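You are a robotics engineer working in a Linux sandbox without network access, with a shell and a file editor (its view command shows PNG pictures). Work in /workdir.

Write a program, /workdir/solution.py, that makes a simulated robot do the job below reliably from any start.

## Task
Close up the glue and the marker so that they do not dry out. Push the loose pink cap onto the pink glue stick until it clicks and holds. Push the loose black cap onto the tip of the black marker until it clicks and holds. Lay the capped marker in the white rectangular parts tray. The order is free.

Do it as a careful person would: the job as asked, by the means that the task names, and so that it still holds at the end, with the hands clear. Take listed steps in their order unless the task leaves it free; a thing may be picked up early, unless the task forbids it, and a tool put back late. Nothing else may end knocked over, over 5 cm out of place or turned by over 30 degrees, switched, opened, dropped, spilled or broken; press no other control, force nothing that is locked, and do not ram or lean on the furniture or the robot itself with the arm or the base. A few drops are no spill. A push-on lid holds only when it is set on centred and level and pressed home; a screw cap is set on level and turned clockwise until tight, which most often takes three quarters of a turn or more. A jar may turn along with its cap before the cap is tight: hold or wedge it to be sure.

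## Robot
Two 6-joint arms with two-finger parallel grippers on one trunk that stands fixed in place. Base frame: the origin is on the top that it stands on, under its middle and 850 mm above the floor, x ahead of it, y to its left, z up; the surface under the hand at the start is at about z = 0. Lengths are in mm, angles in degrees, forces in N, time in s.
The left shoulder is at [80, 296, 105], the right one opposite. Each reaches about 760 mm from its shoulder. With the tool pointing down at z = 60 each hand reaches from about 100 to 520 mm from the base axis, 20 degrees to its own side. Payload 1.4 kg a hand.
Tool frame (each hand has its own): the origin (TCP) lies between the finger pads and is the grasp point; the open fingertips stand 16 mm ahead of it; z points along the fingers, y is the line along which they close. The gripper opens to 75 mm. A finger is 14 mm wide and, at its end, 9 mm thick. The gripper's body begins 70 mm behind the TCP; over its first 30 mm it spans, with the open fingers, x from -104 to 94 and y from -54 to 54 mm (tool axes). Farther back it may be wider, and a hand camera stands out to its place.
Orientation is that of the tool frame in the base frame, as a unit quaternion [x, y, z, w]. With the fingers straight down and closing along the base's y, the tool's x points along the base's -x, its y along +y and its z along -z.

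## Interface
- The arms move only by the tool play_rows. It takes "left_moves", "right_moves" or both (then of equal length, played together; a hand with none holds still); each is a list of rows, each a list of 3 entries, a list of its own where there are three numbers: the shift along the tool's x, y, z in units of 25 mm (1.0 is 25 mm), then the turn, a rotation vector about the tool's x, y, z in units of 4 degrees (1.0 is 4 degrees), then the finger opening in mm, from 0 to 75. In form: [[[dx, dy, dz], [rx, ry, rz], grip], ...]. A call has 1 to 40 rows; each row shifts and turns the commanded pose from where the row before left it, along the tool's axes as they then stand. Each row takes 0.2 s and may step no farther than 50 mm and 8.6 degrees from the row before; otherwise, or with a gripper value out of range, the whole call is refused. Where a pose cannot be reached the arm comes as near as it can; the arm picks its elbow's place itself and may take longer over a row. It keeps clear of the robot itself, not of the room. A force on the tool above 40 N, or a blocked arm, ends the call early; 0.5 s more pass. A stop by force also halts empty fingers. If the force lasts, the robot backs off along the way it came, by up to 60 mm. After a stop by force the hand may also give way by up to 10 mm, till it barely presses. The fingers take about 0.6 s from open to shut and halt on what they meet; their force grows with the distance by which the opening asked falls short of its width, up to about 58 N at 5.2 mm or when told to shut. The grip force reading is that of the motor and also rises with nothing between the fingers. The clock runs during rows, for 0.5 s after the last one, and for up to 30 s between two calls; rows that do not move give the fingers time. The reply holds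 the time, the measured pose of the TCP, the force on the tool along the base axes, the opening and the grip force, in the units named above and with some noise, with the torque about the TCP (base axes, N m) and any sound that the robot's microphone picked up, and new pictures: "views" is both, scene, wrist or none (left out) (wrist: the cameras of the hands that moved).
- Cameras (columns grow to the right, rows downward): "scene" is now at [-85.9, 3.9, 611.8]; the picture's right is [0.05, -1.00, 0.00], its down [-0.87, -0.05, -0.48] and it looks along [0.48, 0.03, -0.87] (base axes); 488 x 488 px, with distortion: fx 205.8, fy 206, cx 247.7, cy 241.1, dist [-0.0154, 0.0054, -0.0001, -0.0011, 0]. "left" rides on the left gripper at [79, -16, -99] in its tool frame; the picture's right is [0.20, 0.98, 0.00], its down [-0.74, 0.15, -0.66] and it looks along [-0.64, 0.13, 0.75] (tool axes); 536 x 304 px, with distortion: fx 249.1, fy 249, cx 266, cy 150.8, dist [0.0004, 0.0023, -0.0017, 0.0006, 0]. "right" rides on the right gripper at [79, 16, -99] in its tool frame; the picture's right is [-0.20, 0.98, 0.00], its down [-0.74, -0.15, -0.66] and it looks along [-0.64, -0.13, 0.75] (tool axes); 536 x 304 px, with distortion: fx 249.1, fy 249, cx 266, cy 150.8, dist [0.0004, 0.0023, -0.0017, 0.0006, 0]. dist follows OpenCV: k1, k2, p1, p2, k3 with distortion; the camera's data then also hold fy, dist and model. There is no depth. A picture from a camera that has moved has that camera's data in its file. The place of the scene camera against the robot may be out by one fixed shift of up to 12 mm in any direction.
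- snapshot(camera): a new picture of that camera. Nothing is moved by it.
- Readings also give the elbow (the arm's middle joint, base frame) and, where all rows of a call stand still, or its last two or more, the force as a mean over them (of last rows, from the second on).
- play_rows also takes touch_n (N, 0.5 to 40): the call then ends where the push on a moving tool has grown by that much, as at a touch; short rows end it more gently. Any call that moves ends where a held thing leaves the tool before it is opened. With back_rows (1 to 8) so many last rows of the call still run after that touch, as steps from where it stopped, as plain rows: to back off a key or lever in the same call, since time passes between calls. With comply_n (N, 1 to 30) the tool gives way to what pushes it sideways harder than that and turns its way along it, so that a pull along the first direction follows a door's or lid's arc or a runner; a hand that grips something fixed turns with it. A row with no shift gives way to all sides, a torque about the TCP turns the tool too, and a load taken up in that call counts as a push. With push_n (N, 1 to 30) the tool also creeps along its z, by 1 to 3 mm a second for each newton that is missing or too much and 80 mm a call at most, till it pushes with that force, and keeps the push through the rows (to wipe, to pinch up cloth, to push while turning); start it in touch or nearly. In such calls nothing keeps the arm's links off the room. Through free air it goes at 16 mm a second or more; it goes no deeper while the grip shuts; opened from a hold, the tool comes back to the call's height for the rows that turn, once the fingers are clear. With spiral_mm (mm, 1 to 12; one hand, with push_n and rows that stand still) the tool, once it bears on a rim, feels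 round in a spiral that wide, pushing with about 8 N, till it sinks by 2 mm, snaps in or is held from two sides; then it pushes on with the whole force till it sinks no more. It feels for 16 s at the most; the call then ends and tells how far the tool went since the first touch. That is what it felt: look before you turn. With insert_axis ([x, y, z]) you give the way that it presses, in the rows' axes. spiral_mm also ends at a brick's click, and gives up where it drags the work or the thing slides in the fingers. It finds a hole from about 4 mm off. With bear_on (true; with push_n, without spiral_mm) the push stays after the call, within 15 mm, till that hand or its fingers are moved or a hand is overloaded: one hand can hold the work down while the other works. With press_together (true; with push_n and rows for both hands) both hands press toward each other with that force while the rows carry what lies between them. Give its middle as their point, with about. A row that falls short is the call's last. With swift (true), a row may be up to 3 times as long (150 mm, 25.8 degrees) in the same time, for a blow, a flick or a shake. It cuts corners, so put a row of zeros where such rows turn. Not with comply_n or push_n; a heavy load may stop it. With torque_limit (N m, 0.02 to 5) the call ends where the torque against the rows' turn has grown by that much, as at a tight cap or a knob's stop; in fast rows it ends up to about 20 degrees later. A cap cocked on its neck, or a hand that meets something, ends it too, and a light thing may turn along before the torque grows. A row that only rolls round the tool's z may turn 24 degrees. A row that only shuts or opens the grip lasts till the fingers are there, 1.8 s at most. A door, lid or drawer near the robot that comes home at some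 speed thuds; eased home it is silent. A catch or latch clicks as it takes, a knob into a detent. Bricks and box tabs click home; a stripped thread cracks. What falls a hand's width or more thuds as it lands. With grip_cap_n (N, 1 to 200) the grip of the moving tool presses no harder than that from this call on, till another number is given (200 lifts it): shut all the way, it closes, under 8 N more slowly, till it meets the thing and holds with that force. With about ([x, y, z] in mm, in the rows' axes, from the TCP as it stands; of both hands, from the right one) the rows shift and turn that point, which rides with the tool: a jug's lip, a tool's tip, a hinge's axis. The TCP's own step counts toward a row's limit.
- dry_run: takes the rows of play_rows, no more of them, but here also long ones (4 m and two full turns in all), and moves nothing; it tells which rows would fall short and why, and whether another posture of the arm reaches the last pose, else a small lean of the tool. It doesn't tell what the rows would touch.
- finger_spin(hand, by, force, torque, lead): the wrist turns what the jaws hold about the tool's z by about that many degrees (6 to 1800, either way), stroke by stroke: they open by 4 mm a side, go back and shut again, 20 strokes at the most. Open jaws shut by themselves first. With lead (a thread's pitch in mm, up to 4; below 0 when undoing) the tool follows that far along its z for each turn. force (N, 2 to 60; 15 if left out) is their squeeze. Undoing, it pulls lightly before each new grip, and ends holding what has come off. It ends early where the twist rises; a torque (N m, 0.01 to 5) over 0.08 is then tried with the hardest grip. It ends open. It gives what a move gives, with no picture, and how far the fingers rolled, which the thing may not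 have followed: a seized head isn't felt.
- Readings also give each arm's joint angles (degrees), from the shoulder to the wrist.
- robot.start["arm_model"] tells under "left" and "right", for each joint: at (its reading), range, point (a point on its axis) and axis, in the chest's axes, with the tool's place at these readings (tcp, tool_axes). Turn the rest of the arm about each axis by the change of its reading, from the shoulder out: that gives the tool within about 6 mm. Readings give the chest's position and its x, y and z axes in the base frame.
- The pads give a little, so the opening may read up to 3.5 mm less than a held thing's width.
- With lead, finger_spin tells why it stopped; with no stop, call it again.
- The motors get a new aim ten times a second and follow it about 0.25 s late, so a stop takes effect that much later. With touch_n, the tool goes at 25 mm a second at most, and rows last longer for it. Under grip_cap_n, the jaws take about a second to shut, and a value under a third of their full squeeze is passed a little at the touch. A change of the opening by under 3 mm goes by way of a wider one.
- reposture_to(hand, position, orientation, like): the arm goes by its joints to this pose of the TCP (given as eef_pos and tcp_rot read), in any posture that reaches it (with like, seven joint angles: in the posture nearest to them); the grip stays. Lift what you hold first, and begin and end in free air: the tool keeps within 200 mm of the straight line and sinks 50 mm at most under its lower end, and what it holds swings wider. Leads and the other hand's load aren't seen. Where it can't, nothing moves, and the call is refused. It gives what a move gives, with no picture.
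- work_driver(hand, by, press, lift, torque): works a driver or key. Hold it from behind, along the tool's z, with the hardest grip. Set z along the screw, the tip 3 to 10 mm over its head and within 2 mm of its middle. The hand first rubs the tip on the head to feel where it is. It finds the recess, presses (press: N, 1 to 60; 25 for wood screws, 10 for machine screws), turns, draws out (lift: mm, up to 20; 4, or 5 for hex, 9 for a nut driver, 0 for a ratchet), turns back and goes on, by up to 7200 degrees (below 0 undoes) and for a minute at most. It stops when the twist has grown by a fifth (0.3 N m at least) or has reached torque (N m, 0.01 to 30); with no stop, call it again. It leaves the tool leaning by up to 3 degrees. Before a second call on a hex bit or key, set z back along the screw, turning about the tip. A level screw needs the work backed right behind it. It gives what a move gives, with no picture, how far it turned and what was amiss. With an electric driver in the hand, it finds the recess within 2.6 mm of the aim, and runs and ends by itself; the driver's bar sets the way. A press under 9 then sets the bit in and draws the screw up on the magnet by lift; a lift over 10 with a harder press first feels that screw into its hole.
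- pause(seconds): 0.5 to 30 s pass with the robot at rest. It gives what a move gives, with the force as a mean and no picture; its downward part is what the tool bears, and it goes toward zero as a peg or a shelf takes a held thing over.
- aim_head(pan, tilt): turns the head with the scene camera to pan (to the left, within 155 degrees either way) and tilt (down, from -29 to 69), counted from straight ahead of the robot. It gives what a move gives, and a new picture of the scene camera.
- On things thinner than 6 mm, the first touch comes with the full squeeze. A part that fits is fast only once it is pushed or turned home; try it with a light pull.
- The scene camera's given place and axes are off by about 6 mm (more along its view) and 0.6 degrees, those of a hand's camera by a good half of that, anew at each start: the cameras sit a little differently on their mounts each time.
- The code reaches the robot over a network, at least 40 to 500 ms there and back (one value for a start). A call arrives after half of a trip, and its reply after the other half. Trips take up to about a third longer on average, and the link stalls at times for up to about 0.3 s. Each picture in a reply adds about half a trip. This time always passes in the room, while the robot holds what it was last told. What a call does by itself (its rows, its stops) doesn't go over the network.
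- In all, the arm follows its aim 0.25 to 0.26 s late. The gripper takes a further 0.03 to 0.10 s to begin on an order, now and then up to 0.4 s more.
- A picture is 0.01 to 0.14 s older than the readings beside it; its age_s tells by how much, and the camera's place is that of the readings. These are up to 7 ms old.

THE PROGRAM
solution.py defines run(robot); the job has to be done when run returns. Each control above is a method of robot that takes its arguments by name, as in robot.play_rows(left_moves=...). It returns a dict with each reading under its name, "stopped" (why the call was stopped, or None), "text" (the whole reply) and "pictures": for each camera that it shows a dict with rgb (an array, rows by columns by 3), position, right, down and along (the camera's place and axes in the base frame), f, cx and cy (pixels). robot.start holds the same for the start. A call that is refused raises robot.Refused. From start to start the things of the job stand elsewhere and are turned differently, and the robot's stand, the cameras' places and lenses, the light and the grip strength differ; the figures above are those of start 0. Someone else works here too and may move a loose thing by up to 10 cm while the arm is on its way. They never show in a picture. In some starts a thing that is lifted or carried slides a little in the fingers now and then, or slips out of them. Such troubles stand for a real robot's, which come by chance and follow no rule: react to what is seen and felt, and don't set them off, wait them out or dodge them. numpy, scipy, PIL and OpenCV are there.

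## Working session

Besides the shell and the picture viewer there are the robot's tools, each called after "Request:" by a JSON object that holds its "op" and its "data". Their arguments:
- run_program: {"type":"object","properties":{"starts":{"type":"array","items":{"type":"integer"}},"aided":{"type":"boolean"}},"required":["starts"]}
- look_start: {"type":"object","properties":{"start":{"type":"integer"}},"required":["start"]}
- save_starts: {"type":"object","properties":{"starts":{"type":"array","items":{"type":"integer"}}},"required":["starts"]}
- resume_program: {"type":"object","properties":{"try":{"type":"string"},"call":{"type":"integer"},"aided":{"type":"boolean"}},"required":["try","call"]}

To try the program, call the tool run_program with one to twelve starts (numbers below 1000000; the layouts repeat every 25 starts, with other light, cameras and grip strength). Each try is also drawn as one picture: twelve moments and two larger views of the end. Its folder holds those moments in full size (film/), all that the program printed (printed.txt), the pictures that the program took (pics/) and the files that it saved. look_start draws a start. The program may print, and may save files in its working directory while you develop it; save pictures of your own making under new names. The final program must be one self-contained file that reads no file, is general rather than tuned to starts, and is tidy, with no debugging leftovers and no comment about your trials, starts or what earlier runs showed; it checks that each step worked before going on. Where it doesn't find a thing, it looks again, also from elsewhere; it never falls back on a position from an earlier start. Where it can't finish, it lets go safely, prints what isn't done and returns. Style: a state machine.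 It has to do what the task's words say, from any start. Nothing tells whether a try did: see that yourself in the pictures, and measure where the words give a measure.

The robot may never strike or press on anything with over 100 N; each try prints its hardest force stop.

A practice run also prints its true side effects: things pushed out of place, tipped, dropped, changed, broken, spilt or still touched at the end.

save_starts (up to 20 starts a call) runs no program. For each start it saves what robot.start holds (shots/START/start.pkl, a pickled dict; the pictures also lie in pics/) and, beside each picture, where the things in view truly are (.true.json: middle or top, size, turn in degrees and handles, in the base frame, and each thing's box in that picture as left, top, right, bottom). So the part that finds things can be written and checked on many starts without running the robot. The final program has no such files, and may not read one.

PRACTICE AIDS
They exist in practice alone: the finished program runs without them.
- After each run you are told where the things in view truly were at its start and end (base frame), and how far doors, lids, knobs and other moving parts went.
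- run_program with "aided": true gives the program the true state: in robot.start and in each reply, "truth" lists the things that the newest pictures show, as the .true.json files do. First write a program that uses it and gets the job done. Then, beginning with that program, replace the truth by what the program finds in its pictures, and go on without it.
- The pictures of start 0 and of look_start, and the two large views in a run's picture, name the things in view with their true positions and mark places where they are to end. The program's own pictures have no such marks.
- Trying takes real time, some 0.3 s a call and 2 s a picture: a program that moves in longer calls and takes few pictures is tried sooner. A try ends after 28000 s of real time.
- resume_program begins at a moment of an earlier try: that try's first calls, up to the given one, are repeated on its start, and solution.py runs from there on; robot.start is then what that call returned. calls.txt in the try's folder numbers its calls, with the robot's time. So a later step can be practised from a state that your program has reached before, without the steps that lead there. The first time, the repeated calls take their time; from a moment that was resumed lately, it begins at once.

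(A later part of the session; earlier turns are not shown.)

View /tmp/a.png

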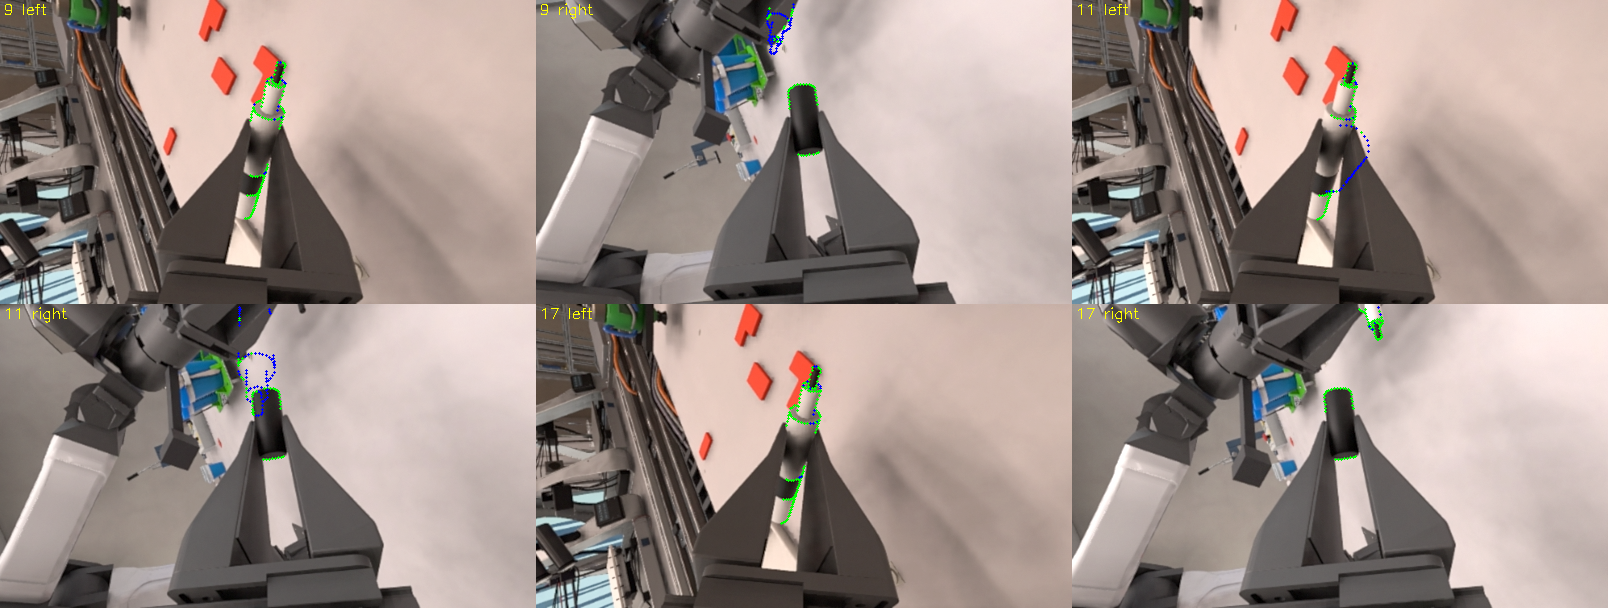

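```bash
cd /workdir; ls; ls dev bak; wc -l src/*.py; cat dev/build.py
```

```text
bak
dev
pics
runs
shots
solution.py
src
start0
bak:
src_016
src_018
src_018b
src_021
src_024
src_026
src_028

dev:
a2.py
base.py
bench.pkl
bench.py
build.py
cam.py
dbg.py
dims.py
drop.py
e1.py
e2.py
e3.py
e4.py
e5.py
e6.py
e7.py
e8.py
e9.py
e_tmp.py
ed.py
fb.py
fing.py
fing2.py
kin.py
lg.py
mkdrop.py
mont.py
rf.py
sim.py
t1.py
t10.py
t11.py
t12.py
t13.py
t14.py
t15.py
t2.py
t20.py
t21.py
t22.py
t23.py
t24.py
t25.py
t26.py
t27.py
t3.py
t30.py
t31.py
t32.py
t33.py
t34.py
t35.py
t36.py
t37.py
t38.py
t39.py
t4.py
t40.py
t41.py
t42.py
t43.py
t44.py
t45.py
t46.py
t47.py
t48.py
t49.py
t5.py
t50.py
t51.py
t6.py
t7.py
t8.py
t9.py
tools.py
tr.py
zf.py
    17 src/00_head.py
   109 src/10_geometry.py
   134 src/20_shapes.py
   214 src/30_vision.py
   224 src/35_fit.py
   121 src/40_find.py
   117 src/50_arm.py
   102 src/55_rig.py
   115 src/60_space.py
   315 src/65_plan.py
   395 src/70_skills.py
   224 src/80_job.py
  2087 total
import sys, glob
files = sorted(glob.glob('/workdir/src/*.py')) + ['/workdir/dev/%s.py' % a for a in sys.argv[1:]]
open('/workdir/solution.py', 'w').write(''.join(open(f).read() for f in files).rstrip('\n') + '\n')
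```

```bash
cd /workdir; cat src/70_skills.py
```

```text
# ---------------------------------------------------------------- skills

OVER_BARE_TABLE = {hand: frame(attitude(-55 * SIDE[hand], 8), (276, 221 * SIDE[hand], 160))
                   for hand in HANDS}
ASIDE = {hand: frame(attitude(70 * SIDE[hand], 40), (130, 500 * SIDE[hand], 240)) for hand in HANDS}
PEERING = {hand: frame(attitude(-40 * SIDE[hand], 18), (230, 160 * SIDE[hand], 195))
           for hand in HANDS}

# The cameras that search the table, in turn, and where the hands go for it.
LOOKOUTS = ((["scene"], {}), (["scene"], PARK), (["scene"], ASIDE), (["scene", *HANDS], PEERING))
SURE = 0.6  # the merit of a find that ends the search
HOLLOW = {MARKER_CAP: 1.6, GLUE_CAP: 1.1}  # the hollowness between a closed and an open end


class Skills:
    """What the hands can do with the things. Each skill checks itself and raises Setback."""

    def __init__(self, robot):
        self.rig = Rig(robot)
        self.things = {}
        self.planner = Planner(self.rig, self.things, Clutter())
        self.ways_out = {}  # for a hand at work, the pose to which it can back off
        self.misses = []  # look-alikes, and finds that a hand's camera did not bear out
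        self.last_places = {}  # where each thing was last seen from close by, or held

    # -- seeing

    def calibrate(self):
        """Find each hand camera's place on its tool from pictures of its fingers."""
        rig = self.rig
        rig.play({hand: line(rig.command[hand], OVER_BARE_TABLE[hand]) for hand in HANDS})
        wide = {hand: rig.view(hand) for hand in HANDS}
        rig.grip.update(dict.fromkeys(HANDS, 25.0))
        rig.play({hand: [rig.command[hand]] for hand in HANDS})
        for hand in HANDS:
            rig.mounts[hand], support = calibrate_mount([wide[hand], rig.view(hand)])
        rig.grip.update(dict.fromkeys(HANDS, 75.0))
        rig.play({hand: line(rig.command[hand], PARK[hand]) for hand in HANDS})

    def _sight(self, camera):
        view = self.rig.view(camera)
        hidden = view.covered(STAND, 18)
        for hand in HANDS:
            spine, points = self.planner.arm(hand, self.rig.tool(hand))
            if hand != camera:
                hidden |= view.covered(spine, LINK + 15)
            hidden |= view.covered(points, 8 if hand == camera else 14)
        return Sight(view, hidden)

    def _candidates(self, sight, shape):
        """Rated places of a thing in a picture. It may also still be where it is hidden now."""
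        known, found = self.things.get(shape), []
        if known and sight.shows(sight.view.project(known.surface())).mean() < 0.7:
            found.append((SURE + 0.1, known))
        for merit, thing in sight.find(shape):
            if merit > 0.15:
                merit += 0.15 * (thing.upright != (shape in (MARKER, CLOSED_MARKER)))
                merit += 0.1 * bool(known and known.matches(thing))
                merit -= 0.15 * sum(map(thing.matches, self.misses))
                strayed = norm(thing.middle - self.last_places.get(shape, thing.middle))
                found.append((merit - np.interp(strayed, (200, 550), (0, 0.35)), thing))
        return found

    def _settle(self, candidates, shapes):
        """Give each shape its likeliest place that no other has. Returns their merits."""
        merits = {}
        for shape in shapes:
            self.things.pop(shape, None)
        for merit, thing in sorted(candidates, key=lambda entry: -entry[0]):
            if merit > 0.35 and thing.shape not in self.things and not self._taken(thing):
                self.things[thing.shape], merits[thing.shape] = thing, merit
        return merits

    def _taken(self, thing):
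        return any(other.distance(thing.surface()).min() < -1 or other.distance(thing.middle) < 8
                   for other in self.planner.on_table() if TRAY not in (other.shape, thing.shape))

    def survey(self, shapes):
        """Find things from the head. While one is in doubt, move the arms and look again."""
        candidates = []
        for cameras, poses in LOOKOUTS:
            for hand, pose in poses.items():
                if poses is PEERING or not self.planner.load(hand):
                    self.travel(hand, pose)
            for camera in cameras:
                sight = self._sight(camera)
                for shape in shapes:
                    candidates += self._candidates(sight, shape)
                merits = self._settle(candidates, shapes)
                unsure = [shape for shape in shapes if merits.get(shape, 0) < SURE]
                if camera == "scene":
                    self.planner.clutter.update(sight, self.planner.on_table())
            if not unsure:
                break
        if not self.misses and not unsure:
            self.misses += 3 * [thing for merit, thing in candidates
                                if thing.shape is not TRAY and not self._taken(thing)]

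    def measure(self, hands, shapes, doubt):
        """Fit things to new pictures of these hands' cameras."""
        things = [self.things[shape] for shape in shapes]
        others = [thing for thing in self.planner.on_table() if thing not in things]
        fit = best_fit(list(map(self.rig.view, hands)), things, doubt, self.rig.errors, others)
        for i, thing in enumerate(things):
            if not any(fit.sees(hand, i) for hand in hands):
                if not thing.hand:
                    self.misses.append(self.things.pop(thing.shape))
                raise Setback(f"the {thing.shape.name} is not where it was expected")
        self.rig.errors.update(fit.errors)
        self.things.update(zip(shapes, fit.things))
        self.last_places.update((thing.shape, thing.middle) for thing in fit.placed)
        return fit

    # -- moving

    def check_load(self, hand):
        load = self.planner.load(hand)
        if load:
            self.last_places[load.shape] = self.rig.tool(hand)[:3, 3] * (1, 1, 0)
            if abs(self.rig.opening(hand) - 2 * load.shape.radius) > 5:
                del self.things[load.shape]
                raise Setback(f"the {load.shape.name} is not in the {hand} hand")

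    def travel(self, hand, goal):
        if np.allclose(self.rig.command[hand], goal):
            return
        route = self.planner.route(hand, goal)
        if route is None:
            raise Setback(f"the {hand} hand has no free way")
        self.rig.errors[hand] = np.zeros(6)
        self.rig.move(hand, *route)
        self.check_load(hand)

    def back_off(self, hand):
        if hand in self.ways_out:
            self.rig.move(hand, *self.ways_out.pop(hand), step=20)

    def park(self, hand):
        self.back_off(hand)
        self.travel(hand, self.planner.rest(hand))

    def approach(self, hand, pose, shapes):
        """Bring the tool by sight to a pose that was planned for the first of these things."""
        rig, shape = self.rig, shapes[0]
        relative = inverse(self.things[shape].pose) @ pose
        self.park(OTHER[hand])
        self.travel(hand, pose @ LOOK)
        self.measure([hand], shapes, 30)
        self.ways_out[hand] = [rig.command[hand]]
        rig.steer(hand, self.things[shape].pose @ relative @ NEAR, within=2, step=25)
        self.measure([hand], shapes, 7)
        self.ways_out[hand].insert(0, rig.command[hand])
        rig.steer(hand, self.things[shape].pose @ relative)
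        return relative

    def _watch(self, point, outward, reach):
        """Bring an empty hand's camera to face a point. Returns that hand, or None."""
        free = [hand for hand in HANDS if not self.planner.load(hand)]
        plans = {hand: self.planner.viewing(hand, point, outward, reach) for hand in free}
        hand = max(plans, key=lambda hand: plans[hand].margin)
        if plans[hand].margin < ENOUGH:
            return None
        self.rig.grip[hand] = 75.0
        self.park(OTHER[hand])
        self.back_off(hand)
        self.travel(hand, plans[hand].pose @ BACK)
        self.ways_out[hand] = [self.rig.command[hand]]
        return hand

    def examine(self, shape):
        """See from close by how a cap stands or lies, and which of its ends is open."""
        place = self.things[shape].middle * (1, 1, 0)
        hand = self._watch(place, Z, 185)
        if not hand:
            self.misses.append(self.things.pop(shape))
            raise Setback(f"the {shape.name} cannot be seen from close by")
        self.things[shape] = find_posture(self.rig.view(hand), shape, place)
        cap, = self.measure([hand], [shape], 30).things
        hollow = {}
        for height, outward in ((shape.length, cap.axis), (0.0, -cap.axis))[:2 - cap.upright]:
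            hand = self._watch(cap.point(height), outward, 175)
            if hand:
                self.measure([hand], [shape], 30)
                self.rig.steer(hand, self.rig.command[hand] @ inverse(BACK), within=3, step=25)
                hollow[height] = self.measure([hand], [shape], 8).hollowness(height)
        if not any(hollow.values()):
            raise Setback(f"no end of the {shape.name} can be seen")
        if (hollow.get(shape.length) or HOLLOW[shape]) > (hollow.get(0.0) or HOLLOW[shape]):
            self.things[shape] = self.things[shape].flipped()

    def pick(self, shape, hand, pose):
        rig = self.rig
        rig.grip[hand] = 2 * shape.radius + SLACK
        relative = self.approach(hand, shifted(pose, 4 * Z), [shape])
        for _ in range(3):
            thing, = self.measure([hand], [shape], 4).placed
            if norm((thing.pose @ relative - rig.true_tool(hand))[:3, 3]) < 2.5:
                break
            rig.steer(hand, thing.pose @ relative)
        rig.lower(hand, 4)
        held = Thing(shape, inverse(rig.true_tool(hand)) @ thing.pose)
        rig.set_grip(hand, 0)
        pose = axis_frame(unit(across(held.axis, Y)), across(held.point(0), Y), -Z)
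        self.things[shape] = Thing(shape, pose, hand)
        self.check_load(hand)
        self.back_off(hand)
        self.check_load(hand)
        self.measure([hand], [shape], 6)

    def let_go(self, hand, slack=SLACK):
        """Open the fingers on a load that rests on something, and back off."""
        load = self.planner.load(hand)
        self.things[load.shape] = Thing(load.shape, self.rig.true_tool(hand) @ load.pose)
        self.rig.set_grip(hand, 2 * load.shape.radius + slack)
        self.back_off(hand)

    def lay_in_tray(self, hand, pose):
        self.approach(hand, shifted(pose, 4 * Z), [TRAY, CLOSED_MARKER])
        self.rig.lower(hand, 4)
        self.let_go(hand, SLACK / 2)
        marker = self.things[CLOSED_MARKER]
        middle = marker.middle * (1, 1, 0) + (Tray.FLOOR + marker.shape.radius) * Z
        self.things[CLOSED_MARKER] = lying(CLOSED_MARKER, middle, bearing(marker.axis))
        self.rig.set_grip(hand, 75)
        self.measure([hand], [CLOSED_MARKER, TRAY], 15)

    def set_down(self, hand, pose):
        """Lower the load to the table at a tool pose, and let go."""
        self.park(OTHER[hand])
        self.travel(hand, pose @ NEAR)
        self.ways_out[hand] = [pose @ NEAR, pose @ LOOK]
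        self.rig.steer(hand, shifted(pose, 22 * Z), within=2)
        self.rig.move(hand, shifted(self.rig.command[hand], -8 * Z))
        self.rig.lower(hand, 38)
        self.let_go(hand)

    def empty(self, hand):
        """Set down the hand's load, if it has one, and park it."""
        self.back_off(hand)
        if self.planner.load(hand):
            self.set_down(hand, self.planner.setting(hand).pose)
        self.park(hand)

    # -- capping

    def _cap_pose(self, closure, height):
        """The tool pose at which the cap is in line with its body, its mouth at this height."""
        cap, body = (self.placed(shape) for shape in closure[:2])
        tool = self.rig.true_tool(self.things[closure.cap].hand)
        return shifted(swung(tool, turn_between(cap.axis, body.axis), cap.point(0)),
                       body.point(height) - cap.point(0))

    def placed(self, shape):
        thing = self.things[shape]
        return Thing(shape, self.rig.true_tool(thing.hand) @ thing.pose) if thing.hand else thing

    def _mouth(self, closure):
        """The height of the cap's mouth along its body, its shift off the axis and its tilt."""
        cap, body = (self.placed(shape) for shape in closure[:2])
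        shift = cap.point(0) - body.point(0)
        return shift @ body.axis, across(shift, body.axis), angle_between(cap.axis, body.axis)

    def _gauge(self, closure, doubt=4):
        """Measure cap and body with both cameras. Returns how many of these four views are good."""
        for hand in HANDS:
            self.check_load(hand)
        fit = self.measure(HANDS, closure[:2], doubt)
        return sum(fit.sees(hand, i) for hand in HANDS for i in (0, 1))

    def _gauged_mouth(self, closure):
        if self._gauge(closure) < 4 and self._gauge(closure, 12) < 3:
            raise Setback(f"the {closure.cap.name} is not seen from both sides")
        return self._mouth(closure)

    def meet(self, closure, poses):
        """Bring the hands to their poses, and the cap nearer till both cameras see both things."""
        rig, hand, tip = self.rig, self.things[closure.cap].hand, closure.body.length
        if not self.things[closure.body].hand:
            rig.grip[OTHER[hand]] = 75.0
        self.park("left")
        for side in ("right", "left"):
            self.travel(side, poses[side])
        self.ways_out[hand], doubt = [poses[hand]], 45
        for gap in (26, 16, 13, 10, 8):
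            views = self._gauge(closure, doubt)
            if views == 4:
                return
            if views == 3:
                doubt = 20
            elif doubt > 20:
                rig.errors.update({side: np.zeros(6) for side in HANDS})
            rig.steer(hand, self._cap_pose(closure, tip + gap), step=8)
        raise Setback(f"the {closure.cap.name} is not seen from both sides")

    def _check_room(self, closure):
        """Make sure that the hands will not touch, as they do once a load has slid too far."""
        rig, hand = self.rig, self.things[closure.cap].hand
        poses = {hand: self._cap_pose(closure, closure.seat),
                 OTHER[hand]: rig.true_tool(OTHER[hand])}
        pair = Pair(rig, {side: rig.opening(side) for side in HANDS})
        if pair.clearance({side: pose[None] for side, pose in poses.items()}) < 6:
            raise Setback("the hands are in each other's way")

    def _line_up(self, closure, aim, play):
        """Steer the cap by sight till it is in line with its body, its mouth at a height."""
        for _ in range(5):
            self._check_room(closure)
            self.rig.steer(self.things[closure.cap].hand, self._cap_pose(closure, aim), 0.7, 6)
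            height, off, tilt = self._gauged_mouth(closure)
            if abs(height - aim) < 3 and norm(off) < play and tilt < 3 + play:
                return
        if abs(height - aim) > 4 or norm(off) > 2 * play:
            raise Setback(f"the {closure.cap.name} does not line up")

    def _nudge(self, closure, height, lead):
        hand = self.things[closure.cap].hand
        self.rig.move(hand, self.rig.aimed(hand, shifted(self._cap_pose(closure, height), lead)))

    def _creep(self, closure, aim, lead=0 * Z):
        """Slide the cap, led off the axis by a shift, in short steps to a height or to a jam."""
        asked = self._mouth(closure)[0]
        for _ in range(20):
            height, off, _ = self._mouth(closure)
            if height < aim + 1 or height > asked + 4.5:
                break
            step = 0 if norm(off - lead) > closure.play and 1 < height - closure.gate < 3 else 2
            self._nudge(closure, height - step, lead)
            asked -= step
        return self._gauged_mouth(closure)[0]

    def slide_on(self, closure):
        """Bring the cap in line with its body and slide it on, nearly to its seat.

        A cap that catches on the neck's end is drawn back and led the other way next time. On a
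        body that is held, and so cannot topple, it is first edged toward the middle.
        """
        hand, tip, past = self.things[closure.cap].hand, closure.body.length, closure.gate - 2.5
        self.ways_out[hand] = [self.rig.aimed(hand, self._cap_pose(closure, tip + STAND_OFF))]
        self.rig.clicked, lead = False, 0 * Z
        self._line_up(closure, tip + 14, 3.0)
        for _ in range(5):
            self._line_up(closure, tip + 6, 1.5)
            if self._creep(closure, closure.gate + 4) > closure.gate + 7.5:
                break
            height = self._creep(closure, closure.gate - 6, lead)
            miss = self._mouth(closure)[1]
            for _ in range(4 * bool(self.things[closure.body].hand)):
                if height > past:
                    self._nudge(closure, height - 0.5, -0.4 * self._mouth(closure)[1])
                    height = self._gauged_mouth(closure)[0]
            if height <= past:
                self._creep(closure, closure.seat + 4)
                if self.rig.clicked or self._mouth(closure)[2] < 7:
                    return
            lead = (0.5 * lead - 0.7 * miss).clip(-2, 2)
        raise Setback(f"the {closure.cap.name} does not go on")

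    def _ease(self, goals, rows=5):
        self.rig.play({hand: [between(self.rig.command[hand], goal, (i + 1) / rows)
                              for i in range(rows)] for hand, goal in goals.items()})

    def press_home(self, closure):
        """Press ever harder till the cap clicks. Then ease off, and see that it stays home."""
        rig, cap, body = self.rig, self.things[closure.cap], self.things[closure.body]
        seated = {cap.hand: rig.aimed(cap.hand, self._cap_pose(closure, closure.seat))}
        pushes = {cap.hand: (cap.point(0), -cap.axis)}
        if body.hand:
            seated[body.hand] = rig.command[body.hand]
            pushes[body.hand] = (body.point(closure.seat), body.axis)

        def push(force):
            self._ease({hand: rig.chains[hand].braced(seated[hand], point, force * way)
                        for hand, (point, way) in pushes.items()})

        for force in (5, 9, 13, 18, 24):
            if not rig.clicked:
                push(force)
        push(1 if rig.clicked else -5)
        height = self._gauged_mouth(closure)[0]
        if height > closure.seat + (4 if rig.clicked else 1.5):
            raise Setback(f"the {closure.cap.name} does not hold")

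    def hand_over(self, closure):
        """Leave the capped thing where it stands or in one hand, and back off with the other."""
        cap, body = self.things.pop(closure.cap), self.things.pop(closure.body)
        closed, giver = Thing(closure.closed, body.pose, body.hand), cap.hand
        if body.hand and closure is GLUE_CLOSURE:
            closed = Thing(closure.closed, cap.pose @ offset(-closure.seat * Z), cap.hand)
            giver = body.hand
        self.things[closure.closed] = closed
        self.ways_out[giver] = [self.rig.command[giver] @ BACK]
        self.rig.set_grip(giver, 2 * closure.body.radius + SLACK)
        self.park(giver)
```

```bash
cd /workdir; cat src/00_head.py src/80_job.py src/65_plan.py
```

```text
"""Cap the glue stick and the marker, and lay the capped marker in the parts tray.

The head camera finds the things. The hand cameras then measure them against the fingers, by
fitting their outlines, and steer each grasp and each cap. Lengths are in mm, angles in degrees.
"""

import collections
import contextlib
import enum
import itertools
import re

import cv2
import numpy as np
from scipy.spatial import cKDTree
from scipy.spatial.transform import Rotation

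# ---------------------------------------------------------------- the job

State = enum.Enum("State", "PREPARE SURVEY CHOOSE EXAMINE PICK SET_DOWN MEET SLIDE_ON PRESS "
                           "HAND_OVER LAY RECOVER GIVE_UP DONE")
MOST_RECOVERIES = 24  # for each of the two closures


class Job:
    """The state machine. Each state is the method of its name, which returns the next state."""

    def __init__(self, robot):
        self.skills = Skills(robot)
        self.things, self.planner = self.skills.things, self.skills.planner
        self.closures = [MARKER_CLOSURE, GLUE_CLOSURE]  # those not given up
        self.closed = []  # those that clicked and held
        self.laid = False  # whether a hand's camera saw the marker lie in the tray
        self.examined = {}  # the caps on the table of which it is known how they stand or lie
        self.inspected = False  # whether nothing was handled since the last survey
        self.recoveries = self.attempts = 0  # attempts: at capping, since the last pick
        self.closure = self.shape = self.hand = self.pose = self.taker = None  # the work in hand

    def run(self):
        state = State.PREPARE
        while state is not State.DONE:
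            try:
                state = getattr(self, state.name.lower())()
            except (Setback, self.skills.rig.robot.Refused, np.linalg.LinAlgError) as why:
                print(f"{state.name}: {why}")
                self.planner.note_failure()
                state = State.RECOVER
            if state is State.RECOVER:
                self.recoveries += 1
                if self.recoveries > MOST_RECOVERIES:
                    state = State.GIVE_UP

    def prepare(self):
        self.skills.calibrate()
        return State.SURVEY

    def survey(self):
        shapes = [TRAY]
        for closure in (MARKER_CLOSURE, GLUE_CLOSURE):
            shapes += [closure.closed] if closure in self.closed else closure[:2]
        shapes = [s for s in shapes if s not in self.things or not self.things[s].hand]
        self.skills.survey(shapes)
        for cap in (MARKER_CAP, GLUE_CAP):
            known, found = self.examined.pop(cap, None), self.things.get(cap)
            if known and found and norm(found.middle - known.middle) < 25:
                self.examined[cap] = self.things[cap] = known
            elif found and found.upright and not self.recoveries:
                self.examined[cap] = found
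        self.inspected = True
        return State.CHOOSE

    def _spare_in_tray(self):
        pose = inverse(self.things[TRAY].pose) @ self.things[CLOSED_MARKER].pose
        return Tray.spare(Thing(CLOSED_MARKER, pose))

    def _free(self, first="left"):
        return [hand for hand in (first, OTHER[first]) if not self.planner.load(hand)]

    def _tray_hand(self):
        return "left" if self.things[TRAY].middle[1] > 0 else "right"

    def choose(self):
        for self.closure in self.closures:
            shapes = [self.closure.closed] if self.closure in self.closed else self.closure[:2]
            for shape in [*shapes, TRAY][:len(shapes) + (CLOSED_MARKER in shapes)]:
                if shape not in self.things:
                    return self._clear_view(shape)
            if self.closure not in self.closed:
                return self._gather()
            thing = self.things[self.closure.closed]
            if thing.hand:
                self.hand, self.taker = thing.hand, None
                return State.LAY if thing.shape is CLOSED_MARKER else State.SET_DOWN
            if thing.shape is CLOSED_MARKER and self._spare_in_tray() < (-12 if self.laid else -2):
                self.laid = False
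                return self._fetch([thing], self._free(self._tray_hand()))
            if thing.shape is CLOSED_GLUE and not thing.upright:
                return self._fetch([thing], self._free())
        return State.DONE if self.inspected else State.RECOVER

    def _clear_view(self, shape):
        """With a thing not found, empty the hands, so that both can go out of the way."""
        for hand in HANDS:
            if self.planner.load(hand):
                self.hand = self.taker = hand
                return State.SET_DOWN
        self.recoveries += 3
        raise Setback(f"the {shape.name} is nowhere to be seen")

    def _gather(self):
        """Get the cap in hand, and its body too, unless that is a glue stick that stands."""
        body, cap = self.things[self.closure.body], self.things[self.closure.cap]
        if not cap.hand and cap.shape not in self.examined:
            return State.EXAMINE
        if not cap.hand and not cap.upright:
            return self._fetch([cap], self._free("right"))
        for load in (cap, body):
            if load.hand and misgrip(load) > 6:
                self.hand = self.taker = load.hand
                return State.SET_DOWN
        if body.shape is GLUE and body.upright and not body.hand:
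            if cap.hand:
                return State.MEET
            hands = list(filter(self.planner.reaches_stick, self._free("right")))
            return self._fetch([cap], hands) if hands else self._relocate(body, "right")
        parts = [thing for thing in (body, cap) if not thing.hand]
        return self._fetch(parts, self._free()) if parts else State.MEET

    def _fetch(self, things, hands):
        """Share the things out among these hands. One that is awkward is first set elsewhere."""
        options = []
        for order in itertools.permutations(hands, len(things)):
            options.append([(self.planner.grasp(thing, hand), thing, hand)
                            for thing, hand in zip(things, order)])
            if min(plan.margin for plan, _, _ in options[-1]) > ENOUGH:
                return self._begin_pick(*options[-1][0])
        _, thing, taker = min(options[0], key=lambda entry: entry[0].margin)
        others = [entry for option in options for entry in option if entry[1] is not thing]
        return self._relocate(thing, taker, others)

    def _relocate(self, thing, taker, others=()):
        """Take up a thing anyhow, to set it down for the taker. Failing that, clear the way."""
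        free = self._free()
        plan, hand = max(((self.planner.grasp(thing, hand, usable=False), hand) for hand in free),
                         key=lambda entry: entry[0].margin)
        others = [entry for entry in others if entry[0].margin > ENOUGH]
        if plan.margin > ENOUGH or (plan.margin > 0 and not others):
            return self._begin_pick(plan, thing, hand, taker)
        if others:
            return self._begin_pick(*others[0])
        if len(free) == 1:
            self.hand = self.taker = OTHER[free[0]]
            return State.SET_DOWN
        raise Setback(f"no hand can grasp the {thing.shape.name}")

    def _begin_pick(self, plan, thing, hand, taker=None):
        self.pose, self.shape, self.hand, self.taker = plan.pose, thing.shape, hand, taker
        return State.PICK

    def examine(self):
        self.skills.examine(self.closure.cap)
        self.examined[self.closure.cap] = self.things[self.closure.cap]
        return State.CHOOSE

    def pick(self):
        self.inspected, self.attempts = False, 0
        self.examined.pop(self.shape, None)
        self.skills.pick(self.shape, self.hand, self.pose)
        return State.SET_DOWN if self.taker else State.CHOOSE

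    def set_down(self):
        load = self.planner.load(self.hand)
        plan = self.planner.setting(self.hand, self.taker)
        if plan.margin < 0:
            raise Setback(f"there is no place for the {load.shape.name}")
        self.skills.set_down(self.hand, plan.pose)
        return State.RECOVER

    def meet(self):
        """With no room to meet, or after two attempts, a load is set down to be taken anew."""
        cap, body = self.things[self.closure.cap], self.things[self.closure.body]
        self.inspected, self.attempts = False, self.attempts + 1
        plan = self.planner.meeting(self.closure)
        if plan.margin > ENOUGH and self.attempts <= 2:
            self.skills.meet(self.closure, plan.pose)
            return State.SLIDE_ON
        awkward = body.hand and misgrip(body) > (0 if plan.margin > ENOUGH else misgrip(cap))
        self.hand = self.taker = (body if awkward else cap).hand
        return State.SET_DOWN

    def slide_on(self):
        self.skills.slide_on(self.closure)
        return State.PRESS

    def press(self):
        self.skills.press_home(self.closure)
        return State.HAND_OVER

    def hand_over(self):
        self.closed.append(self.closure)
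        self.skills.hand_over(self.closure)
        return State.CHOOSE

    def lay(self):
        self.inspected = False
        self.taker = self._tray_hand()
        plan = self.planner.laying(self.hand)
        if plan.margin < ENOUGH:
            return State.SET_DOWN
        self.skills.lay_in_tray(self.hand, plan.pose)
        self.laid = self._spare_in_tray() > -2
        return State.CHOOSE

    def recover(self):
        for hand in sorted(HANDS, key=lambda hand: hand not in self.skills.ways_out):
            self.skills.check_load(hand)
            if not self.planner.load(hand):
                self.skills.rig.grip[hand] = max(self.skills.rig.grip[hand], 40)
            self.skills.park(hand)
        calibrated = all(mount is not None for mount in self.skills.rig.mounts.values())
        return State.SURVEY if calibrated else State.PREPARE

    def give_up(self):
        """Set down what the hands hold, say what is left undone and go on to the rest."""
        closure = self.closure if self.closure in self.closures else self.closures[0]
        self.closures.remove(closure)
        self.recoveries = 1
        if closure not in self.closed:
            print(f"Not done: the {closure.cap.name} is not on the {closure.body.name}.")
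        if closure is MARKER_CLOSURE:
            print("Not done: the capped marker was not seen to lie in the tray.")
        elif closure in self.closed:
            print("Not done: the capped glue stick was not seen to stand on the table.")
        for hand in HANDS:
            with contextlib.suppress(Setback, self.skills.rig.robot.Refused):
                self.skills.empty(hand)
        return State.SURVEY if self.closures else State.DONE


def run(robot):
    Job(robot).run()
# ---------------------------------------------------------------- planning

RANDOM = np.random.default_rng(0)
ENOUGH = 0.3  # the least margin of a plan that is carried out
SLACK = 22.0  # how much wider than a thing the fingers open
BERTH = 8.0  # the extra room that is left round the glue stick, which topples easily

# Where a hand waits: out of the way, but with a load not over the pallet.
PARK = {hand: frame(attitude(10 * SIDE[hand], 35), (220, 330 * SIDE[hand], 190)) for hand in HANDS}
HOLD = {"left": PARK["left"], "right": frame(attitude(40, 25), (195, -140, 170))}

# Poses on the way to a grasp, in the frame of the tool at the grasp.
NEAR, BACK, LOOK = offset((0, 0, -35)), offset((0, 0, -70)), offset((35, 0, -110))

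# Where along its axis a thing is gripped, and the slant (least, best, most) that its working end
# then has: the angle from the fingers' direction toward the hand's camera.
Grip = collections.namedtuple("Grip", "station sense slants")
GRIPS = {GLUE_CAP: Grip(25, -1, (18, 27, 44)), MARKER_CAP: Grip(25, -1, (18, 30, 70)),
         MARKER: Grip(76, 1, (62, 84, 104)), CLOSED_MARKER: Grip(64, 1, (-180, 105, 180)),
         GLUE: Grip(42, 1, (84, 95, 115)), CLOSED_GLUE: Grip(91, -1, (18, 27, 44))}
STANDABLE = (-50, 60)  # the slants with which a thing can be stood on its working end

# A cap, its body and the two as one. Along the body, the cap's mouth passes the neck's end at
# gate, if it is no more than play off centre, and is home at seat.
Closure = collections.namedtuple("Closure", "cap body closed gate seat play")
GLUE_CLOSURE = Closure(GLUE_CAP, GLUE, CLOSED_GLUE, 87.6, 66.5, 1.2)
MARKER_CLOSURE = Closure(MARKER_CAP, MARKER, CLOSED_MARKER, 108.2, 93.0, 0.8)
STAND_OFF = 44.0  # between a cap's mouth and its body's tip, before they have been measured

Plan = collections.namedtuple("Plan", "margin pose")


def search(rate, *spans, count=900, rounds=5):
    """The best-rated point within the spans and its rating, by sampling ever closer round it."""
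    low, high = np.transpose(spans)
    points = RANDOM.uniform(low, high, (count, len(spans)))
    for step in range(rounds):
        merit = rate(*points.T)
        best = points[np.argsort(-merit)[:8]]
        scatter = RANDOM.normal(size=(min(count // 3, 400), len(spans))) * (high - low) / 10
        points = np.vstack([best, best[RANDOM.integers(8, size=len(scatter))]
                            + scatter * 0.6 ** step]).clip(low, high)
    return merit.max(), best[:1].T


def slant(thing, tool):
    end = GRIPS[thing.shape].sense * thing.axis
    return np.degrees(np.arctan2(dot(end, tool[..., :3, 0]), dot(end, tool[..., :3, 2])))


def misgrip(load):
    """By how many degrees a load's slant lies beyond what is usable; below 0 if it is within."""
    least, _, most = GRIPS[load.shape].slants
    return np.abs(slant(load, np.eye(4)) - (least + most) / 2) - (most - least) / 2


class Planner:
    """Chooses poses and ways that leave the arms ample room among the things as last seen."""

    def __init__(self, rig, things, clutter):
        self.rig, self.things, self.clutter = rig, things, clutter
        self.goals = {}  # where each hand was last sent
        self.failures = {hand: [] for hand in HANDS}

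    def note_failure(self):
        """Have later plans shun the poses to which the hands were last sent."""
        while self.goals:
            hand, goal = self.goals.popitem()
            self.failures[hand].append(goal)

    def load(self, hand):
        return next((thing for thing in self.things.values() if thing.hand == hand), None)

    def on_table(self):
        return [thing for thing in self.things.values() if not thing.hand]

    def rest(self, hand):
        return (HOLD if self.load(hand) else PARK)[hand]

    def _load_points(self, hand):
        load = self.load(hand)
        return load.surface() if load else np.zeros((0, 3))

    def arm(self, hand, pose):
        """The spine of an arm, and points on its hand and load, with its tool at pose."""
        chain, opening = self.rig.chains[hand], self.rig.grip[hand] or self.rig.opening(hand)
        points = np.vstack([hand_points(hand, opening), self._load_points(hand)])
        return chain.spine(chain.solve(pose)[0][0]), carry(pose, points)

    def _obstacles(self, skip=None, arms=()):
        """Points on all that is about, but for one shape; arms holds pairs of hand and pose."""
        parts = [STAND, self.clutter.points()]
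        for thing in self.on_table():
            if thing.shape is not skip:
                parts.append(thing.surface())
                if thing.shape in (GLUE, CLOSED_GLUE):
                    parts.append((thing.surface()[:, None] + BERTH * SPHERE[::5]).reshape(-1, 3))
        for spine, points in itertools.starmap(self.arm, arms):
            parts += [points, (spine[:, None] + LINK * SPHERE).reshape(-1, 3)]
        return np.vstack(parts)

    def _work_space(self, hand, opening, extra, skip=None, alone=True):
        """For work near the table; alone, with the other arm at rest."""
        points = np.vstack([hand_points(hand, opening), extra])
        low = (points[:, 2] > -12) | (np.arange(len(points)) >= len(points) - len(extra))
        arms = [(OTHER[hand], self.rest(OTHER[hand]))] if alone else []
        obstacles = self._obstacles(skip, arms)
        return Space(self.rig.chains[hand], points, low, obstacles, self.failures[hand])

    def route(self, hand, goal):
        """The poses of a way to goal, bent round what is in between; None if there is none."""
        chain, other, self.goals[hand] = self.rig.chains[hand], OTHER[hand], goal
        obstacles = self._obstacles(arms=[(other, self.rig.tool(other))])
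        own = self.arm(hand, np.eye(4))[1]
        space = Space(chain, own, np.zeros(len(own), bool), obstacles)
        ends = chain.solve([self.rig.command[hand], goal])[0]
        share = np.linspace(0, 1, 20)[:, None]
        first, last = space.clearance(ends)
        wanted = np.minimum(first + 200 * share, last + 200 * (1 - share)).clip(None, 38)[:, 0]

        def way(*bends, share=share):
            bend = np.sin(np.pi * share).clip(0) ** 0.8 * np.transpose(bends)[:, None]
            return (ends[0] + share * (ends[1] - ends[0]) + bend).clip(*(chain.range + (1, -1)).T)

        def gaps(*bends):
            return space.clearance(way(*bends).reshape(-1, 6)).reshape(-1, len(share))

        def rate(*bends):
            lack = (wanted - gaps(*bends)).clip(0)
            return -lack.max(1) - lack.mean(1) - norm(np.transpose(bends)) / 8

        bends = np.zeros((6, 1))
        if rate(*bends) < -6:
            bends = max((rate(*bends)[0], bends), search(rate, *[(-35, 35)] * 6, count=90),
                        key=lambda found: found[0])[1]
        if gaps(*bends).min() < min(6, first - 2):
            return None
        count = int((np.abs(ends[1] - ends[0]) + 2 * np.abs(bends[:, 0])).max() / 3.5) + 2
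        poses = chain.pose(way(*bends, share=np.linspace(0, 1, count)[:, None])[0])
        return [*poses[1:-1], goal]

    def _grasping(self, shape, hand, usable=True):
        """A function that gives the grasps of a thing at some yaws and pitches, with margins.

        A usable grasp is one to work with or, where a lying thing offers none, one to stand it
        up with. Any other only has to let the thing be laid down.
        """
        station, _, (least, best, most) = GRIPS[shape]
        sight_line = np.outer(np.linspace(0.3, 1, 6), self.rig.mounts[hand][:3, 3])
        space = self._work_space(hand, 2 * shape.radius + SLACK, sight_line, skip=shape)

        def grasps(thing, yaw, pitch):
            if thing.upright:
                depth, place = 8, thing.middle * (1, 1, 0) + station * Z
            else:
                yaw = bearing(thing.axis) + 180 * (yaw > 0)
                depth = (19 - pitch / 18 - shape.radius) / np.cos(np.radians(pitch))
                place = thing.point(station)
            rot = attitude(yaw, pitch)
            poses = frame(rot, place - times(depth, rot[..., 2]))
            found = slant(thing, poses)
            if not usable:
                fits, cost = True, np.abs(pitch - (28 if thing.upright else 5)) / 150
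            elif most < STANDABLE[1] and not thing.upright:
                spare = np.minimum(found - STANDABLE[0], STANDABLE[1] - found)
                fits, cost = spare > 0, (5 - spare).clip(0) / 50
            else:
                fits, cost = (least < found) & (found < most), np.abs(found - best) / 150
            margin = np.where(fits, 1.0, -9.0)
            return space.narrow(margin, poses, poses @ NEAR, poses @ LOOK) - cost, poses
        return grasps

    def grasp(self, thing, hand, usable=True):
        grasps = self._grasping(thing.shape, hand, usable)
        margin, best = search(lambda *p: grasps(thing, *p)[0], (-180, 180), (-32, 46))
        return Plan(margin, grasps(thing, *best)[1][0])

    def viewing(self, hand, point, outward, reach):
        """A tool pose at which the hand's camera faces a point from a side and a distance."""
        eye = self.rig.mounts[hand][:3, 3]
        aim = eye - reach * unit(eye)
        space = self._work_space(hand, 75, np.outer(np.linspace(0.3, 1, 6), eye))

        def viewings(yaw, pitch, lean):
            poses = pinned(attitude(yaw, pitch, lean), aim, point)
            rays = unit(carry(poses, eye) - point)
            tips = carry(poses, space.points)[..., 2].min(1)
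            margins = [rays @ outward / 0.3 - 1.4, rays[:, 2] / 0.2 - 1.5, tips / 12 - 1]
            margin = space.narrow(np.min(margins, axis=0).clip(None, 1), poses, poses @ BACK)
            return margin - np.abs(lean) / 300, poses

        margin, best = search(lambda *p: viewings(*p)[0], (-180, 180), (-20, 40), (-30, 30),
                              count=2000)
        return Plan(margin, viewings(*best)[1][0])

    def setting(self, hand, taker=None):
        """A tool pose that sets the hand's load on the table, where the taker can grasp it.

        The load is stood up if that can be done, or else laid down. It may be let go at an
        incline from which it sinks onto its foot or its side.
        """
        load = self.load(hand)
        shape = load.shape
        space = self._work_space(hand, 2 * shape.radius + SLACK, load.surface())
        grasps = taker and self._grasping(shape, taker)
        steady = 0.62 * np.degrees(np.arctan(2 * shape.radius / shape.length))

        def settings(upright, x, y, yaw, incline, *grasp):
            place = times(x, X) + times(y, Y)
            if upright:
                tilt = incline * steady / 45
                thing = Thing(shape, frame(about(Z, yaw), place))
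                lift = shape.radius * np.abs(np.sin(np.radians(tilt)))
                released = Thing(shape, thing.pose @ frame(about(Y, tilt), times(lift, Z)))
            else:
                thing = lying(shape, place + shape.radius * Z, yaw)
                lift = shape.length / 2 * np.abs(np.sin(np.radians(incline)))
                released = lying(shape, thing.middle + times(lift, Z), yaw, incline)
            poses = released.pose @ inverse(load.pose)
            sunk = (-carry(poses, space.points[space.low])[..., 2].min(1)).clip(0)
            poses = shifted(poses, times(sunk, Z))
            taken = taker and not (upright and shape is GLUE)
            margin = grasps(thing, *grasp)[0] if taken else np.ones(len(x))
            margin = space.narrow(margin, poses, poses @ NEAR, poses @ LOOK)
            crowding = (140 - nearest(space.tree, place[:, None], 140)) / 150
            cost = crowding + norm(place - (290, 40, 0)) / 1200 + (incline / 85) ** 2
            return margin - cost, poses, cost

        for upright in (False,) if shape in (MARKER, CLOSED_MARKER) else (True, False):
            _, best = search(lambda *p: settings(upright, *p)[0], (170, 420), (-180, 260),
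                             (-180, 180), (-45, 45), (-180, 180), (-32, 46), count=8000)
            merit, poses, cost = settings(upright, *best)
            if merit + cost > 1.5 * ENOUGH:
                break
        return Plan((merit + cost)[0], poses[0])

    def laying(self, hand):
        """A tool pose that holds the hand's load just over the floor of the tray."""
        load, tray = self.load(hand), self.things[TRAY]
        radius, half = load.shape.radius, load.shape.length / 2
        space = self._work_space(hand, 2 * radius + SLACK / 2, np.zeros((0, 3)))

        def layings(x, y, yaw, incline, roll, drop):
            height = Tray.FLOOR + radius + drop + half * np.abs(np.sin(np.radians(incline)))
            thing = lying(load.shape, np.column_stack([x, y, height]), yaw, incline)
            poses = tray.pose @ thing.pose @ frame(about(Z, roll), 0 * Z) @ inverse(load.pose)
            spare = Tray.spare(thing)
            tips = carry(poses, space.points[space.low])[..., 2].min(1) - Tray.FLOOR
            margin = np.minimum(spare / 10, tips + 0.5).clip(None, 1)
            margin = space.narrow(margin, poses, poses @ NEAR, poses @ LOOK)
            return margin - (height - Tray.FLOOR - radius) / 60, poses

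        margin, best = search(lambda *p: layings(*p)[0], (-5, 5), (-15, 15), (-180, 180),
                              (-20, 20), (-40, 40), (3, 14), count=6000, rounds=7)
        return Plan(margin, layings(*best)[1][0])

    def reaches_stick(self, hand):
        """Whether a hand could put the pink cap on the stick where that stands."""
        mouth = about(Y, 30) @ Z
        cap = Thing(GLUE_CAP, axis_frame(-mouth, 8 * Z + GRIPS[GLUE_CAP].station * mouth, Y), hand)
        planner = Planner(self.rig, {**self.things, GLUE_CAP: cap}, self.clutter)
        return planner.meeting(GLUE_CLOSURE, count=5000, rounds=5).margin > ENOUGH

    def meeting(self, closure, count=20000, rounds=9):
        """Tool poses at which the cap stands off the tip of its body, seen by both cameras.

        A body that is held comes to meet the cap. One that stands is watched by the free hand.
        """
        cap, body = self.things[closure.cap], self.things[closure.body]
        hand, other, tip = cap.hand, OTHER[cap.hand], body.shape.length
        openings = {hand: 2 * cap.shape.radius, other: 2 * body.shape.radius if body.hand else 75}
        pair = Pair(self.rig, openings)
        spaces = {
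            hand: self._work_space(hand, openings[hand] + SLACK, cap.surface(), body.shape, False),
            other: self._work_space(other, openings[other], self._load_points(other), None, False)}
        eye = self.rig.mounts[other][:3, 3]

        def held(x, y, z, yaw, incline, roll):
            poses = (lying(body.shape, np.column_stack([x, y, z]), yaw, incline).pose
                     @ frame(about(Z, roll), 0 * Z))
            return poses, poses @ inverse(body.pose), z / 1000

        def standing(yaw, pitch, lean, reach, dip):
            rot = attitude(yaw, pitch, lean)
            aim = eye - times(reach, about(Y, dip) @ unit(eye))
            return body.pose, frame(rot, body.point(tip) - dot(rot, aim[:, None])), reach / 500

        def meetings(roll, *where):
            place, other_poses, cost = (held if body.hand else standing)(*where)
            far, seated = ({other: other_poses,
                            hand: place @ frame(about(Z, roll), height * Z) @ inverse(cap.pose)}
                           for height in (tip + STAND_OFF, closure.seat))
            target = np.broadcast_to(carry(place, closure.seat * Z), (len(roll), 3))
            axis = np.broadcast_to(place[..., :3, 2], target.shape)
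            margin = np.minimum(spaces[other].reach(other_poses), 1)
            margin = np.minimum(margin, spaces[hand].reach(far[hand], seated[hand]))

            def some(poses, i):
                return {side: poses[side][i] for side in HANDS}

            narrowed(margin, lambda i: pair.sight(some(seated, i), target[i], axis[i]))
            narrowed(margin, lambda i: pair.clearance(some(far, i)) / AMPLE_GAP - 0.4)
            narrowed(margin, lambda i: pair.clearance(some(seated, i)) / (AMPLE_GAP / 2))
            margin = spaces[other].narrow(margin, other_poses)
            margin = spaces[hand].narrow(margin, far[hand], seated[hand], seated[hand] @ BACK)
            return margin - cost, far, cost

        spans = ([(220, 420), (-130, 130), (70, 200), (-180, 180), (-40, 50), (-100, 100)]
                 if body.hand else [(-130, 130), (10, 48), (-25, 25), (160, 300), (-12, 12)])
        _, best = search(lambda *p: meetings(*p)[0], (-180, 180), *spans,
                         count=count, rounds=rounds)
        merit, far, cost = meetings(*best)
        return Plan((merit + cost)[0], {side: far[side][0] for side in HANDS})
```

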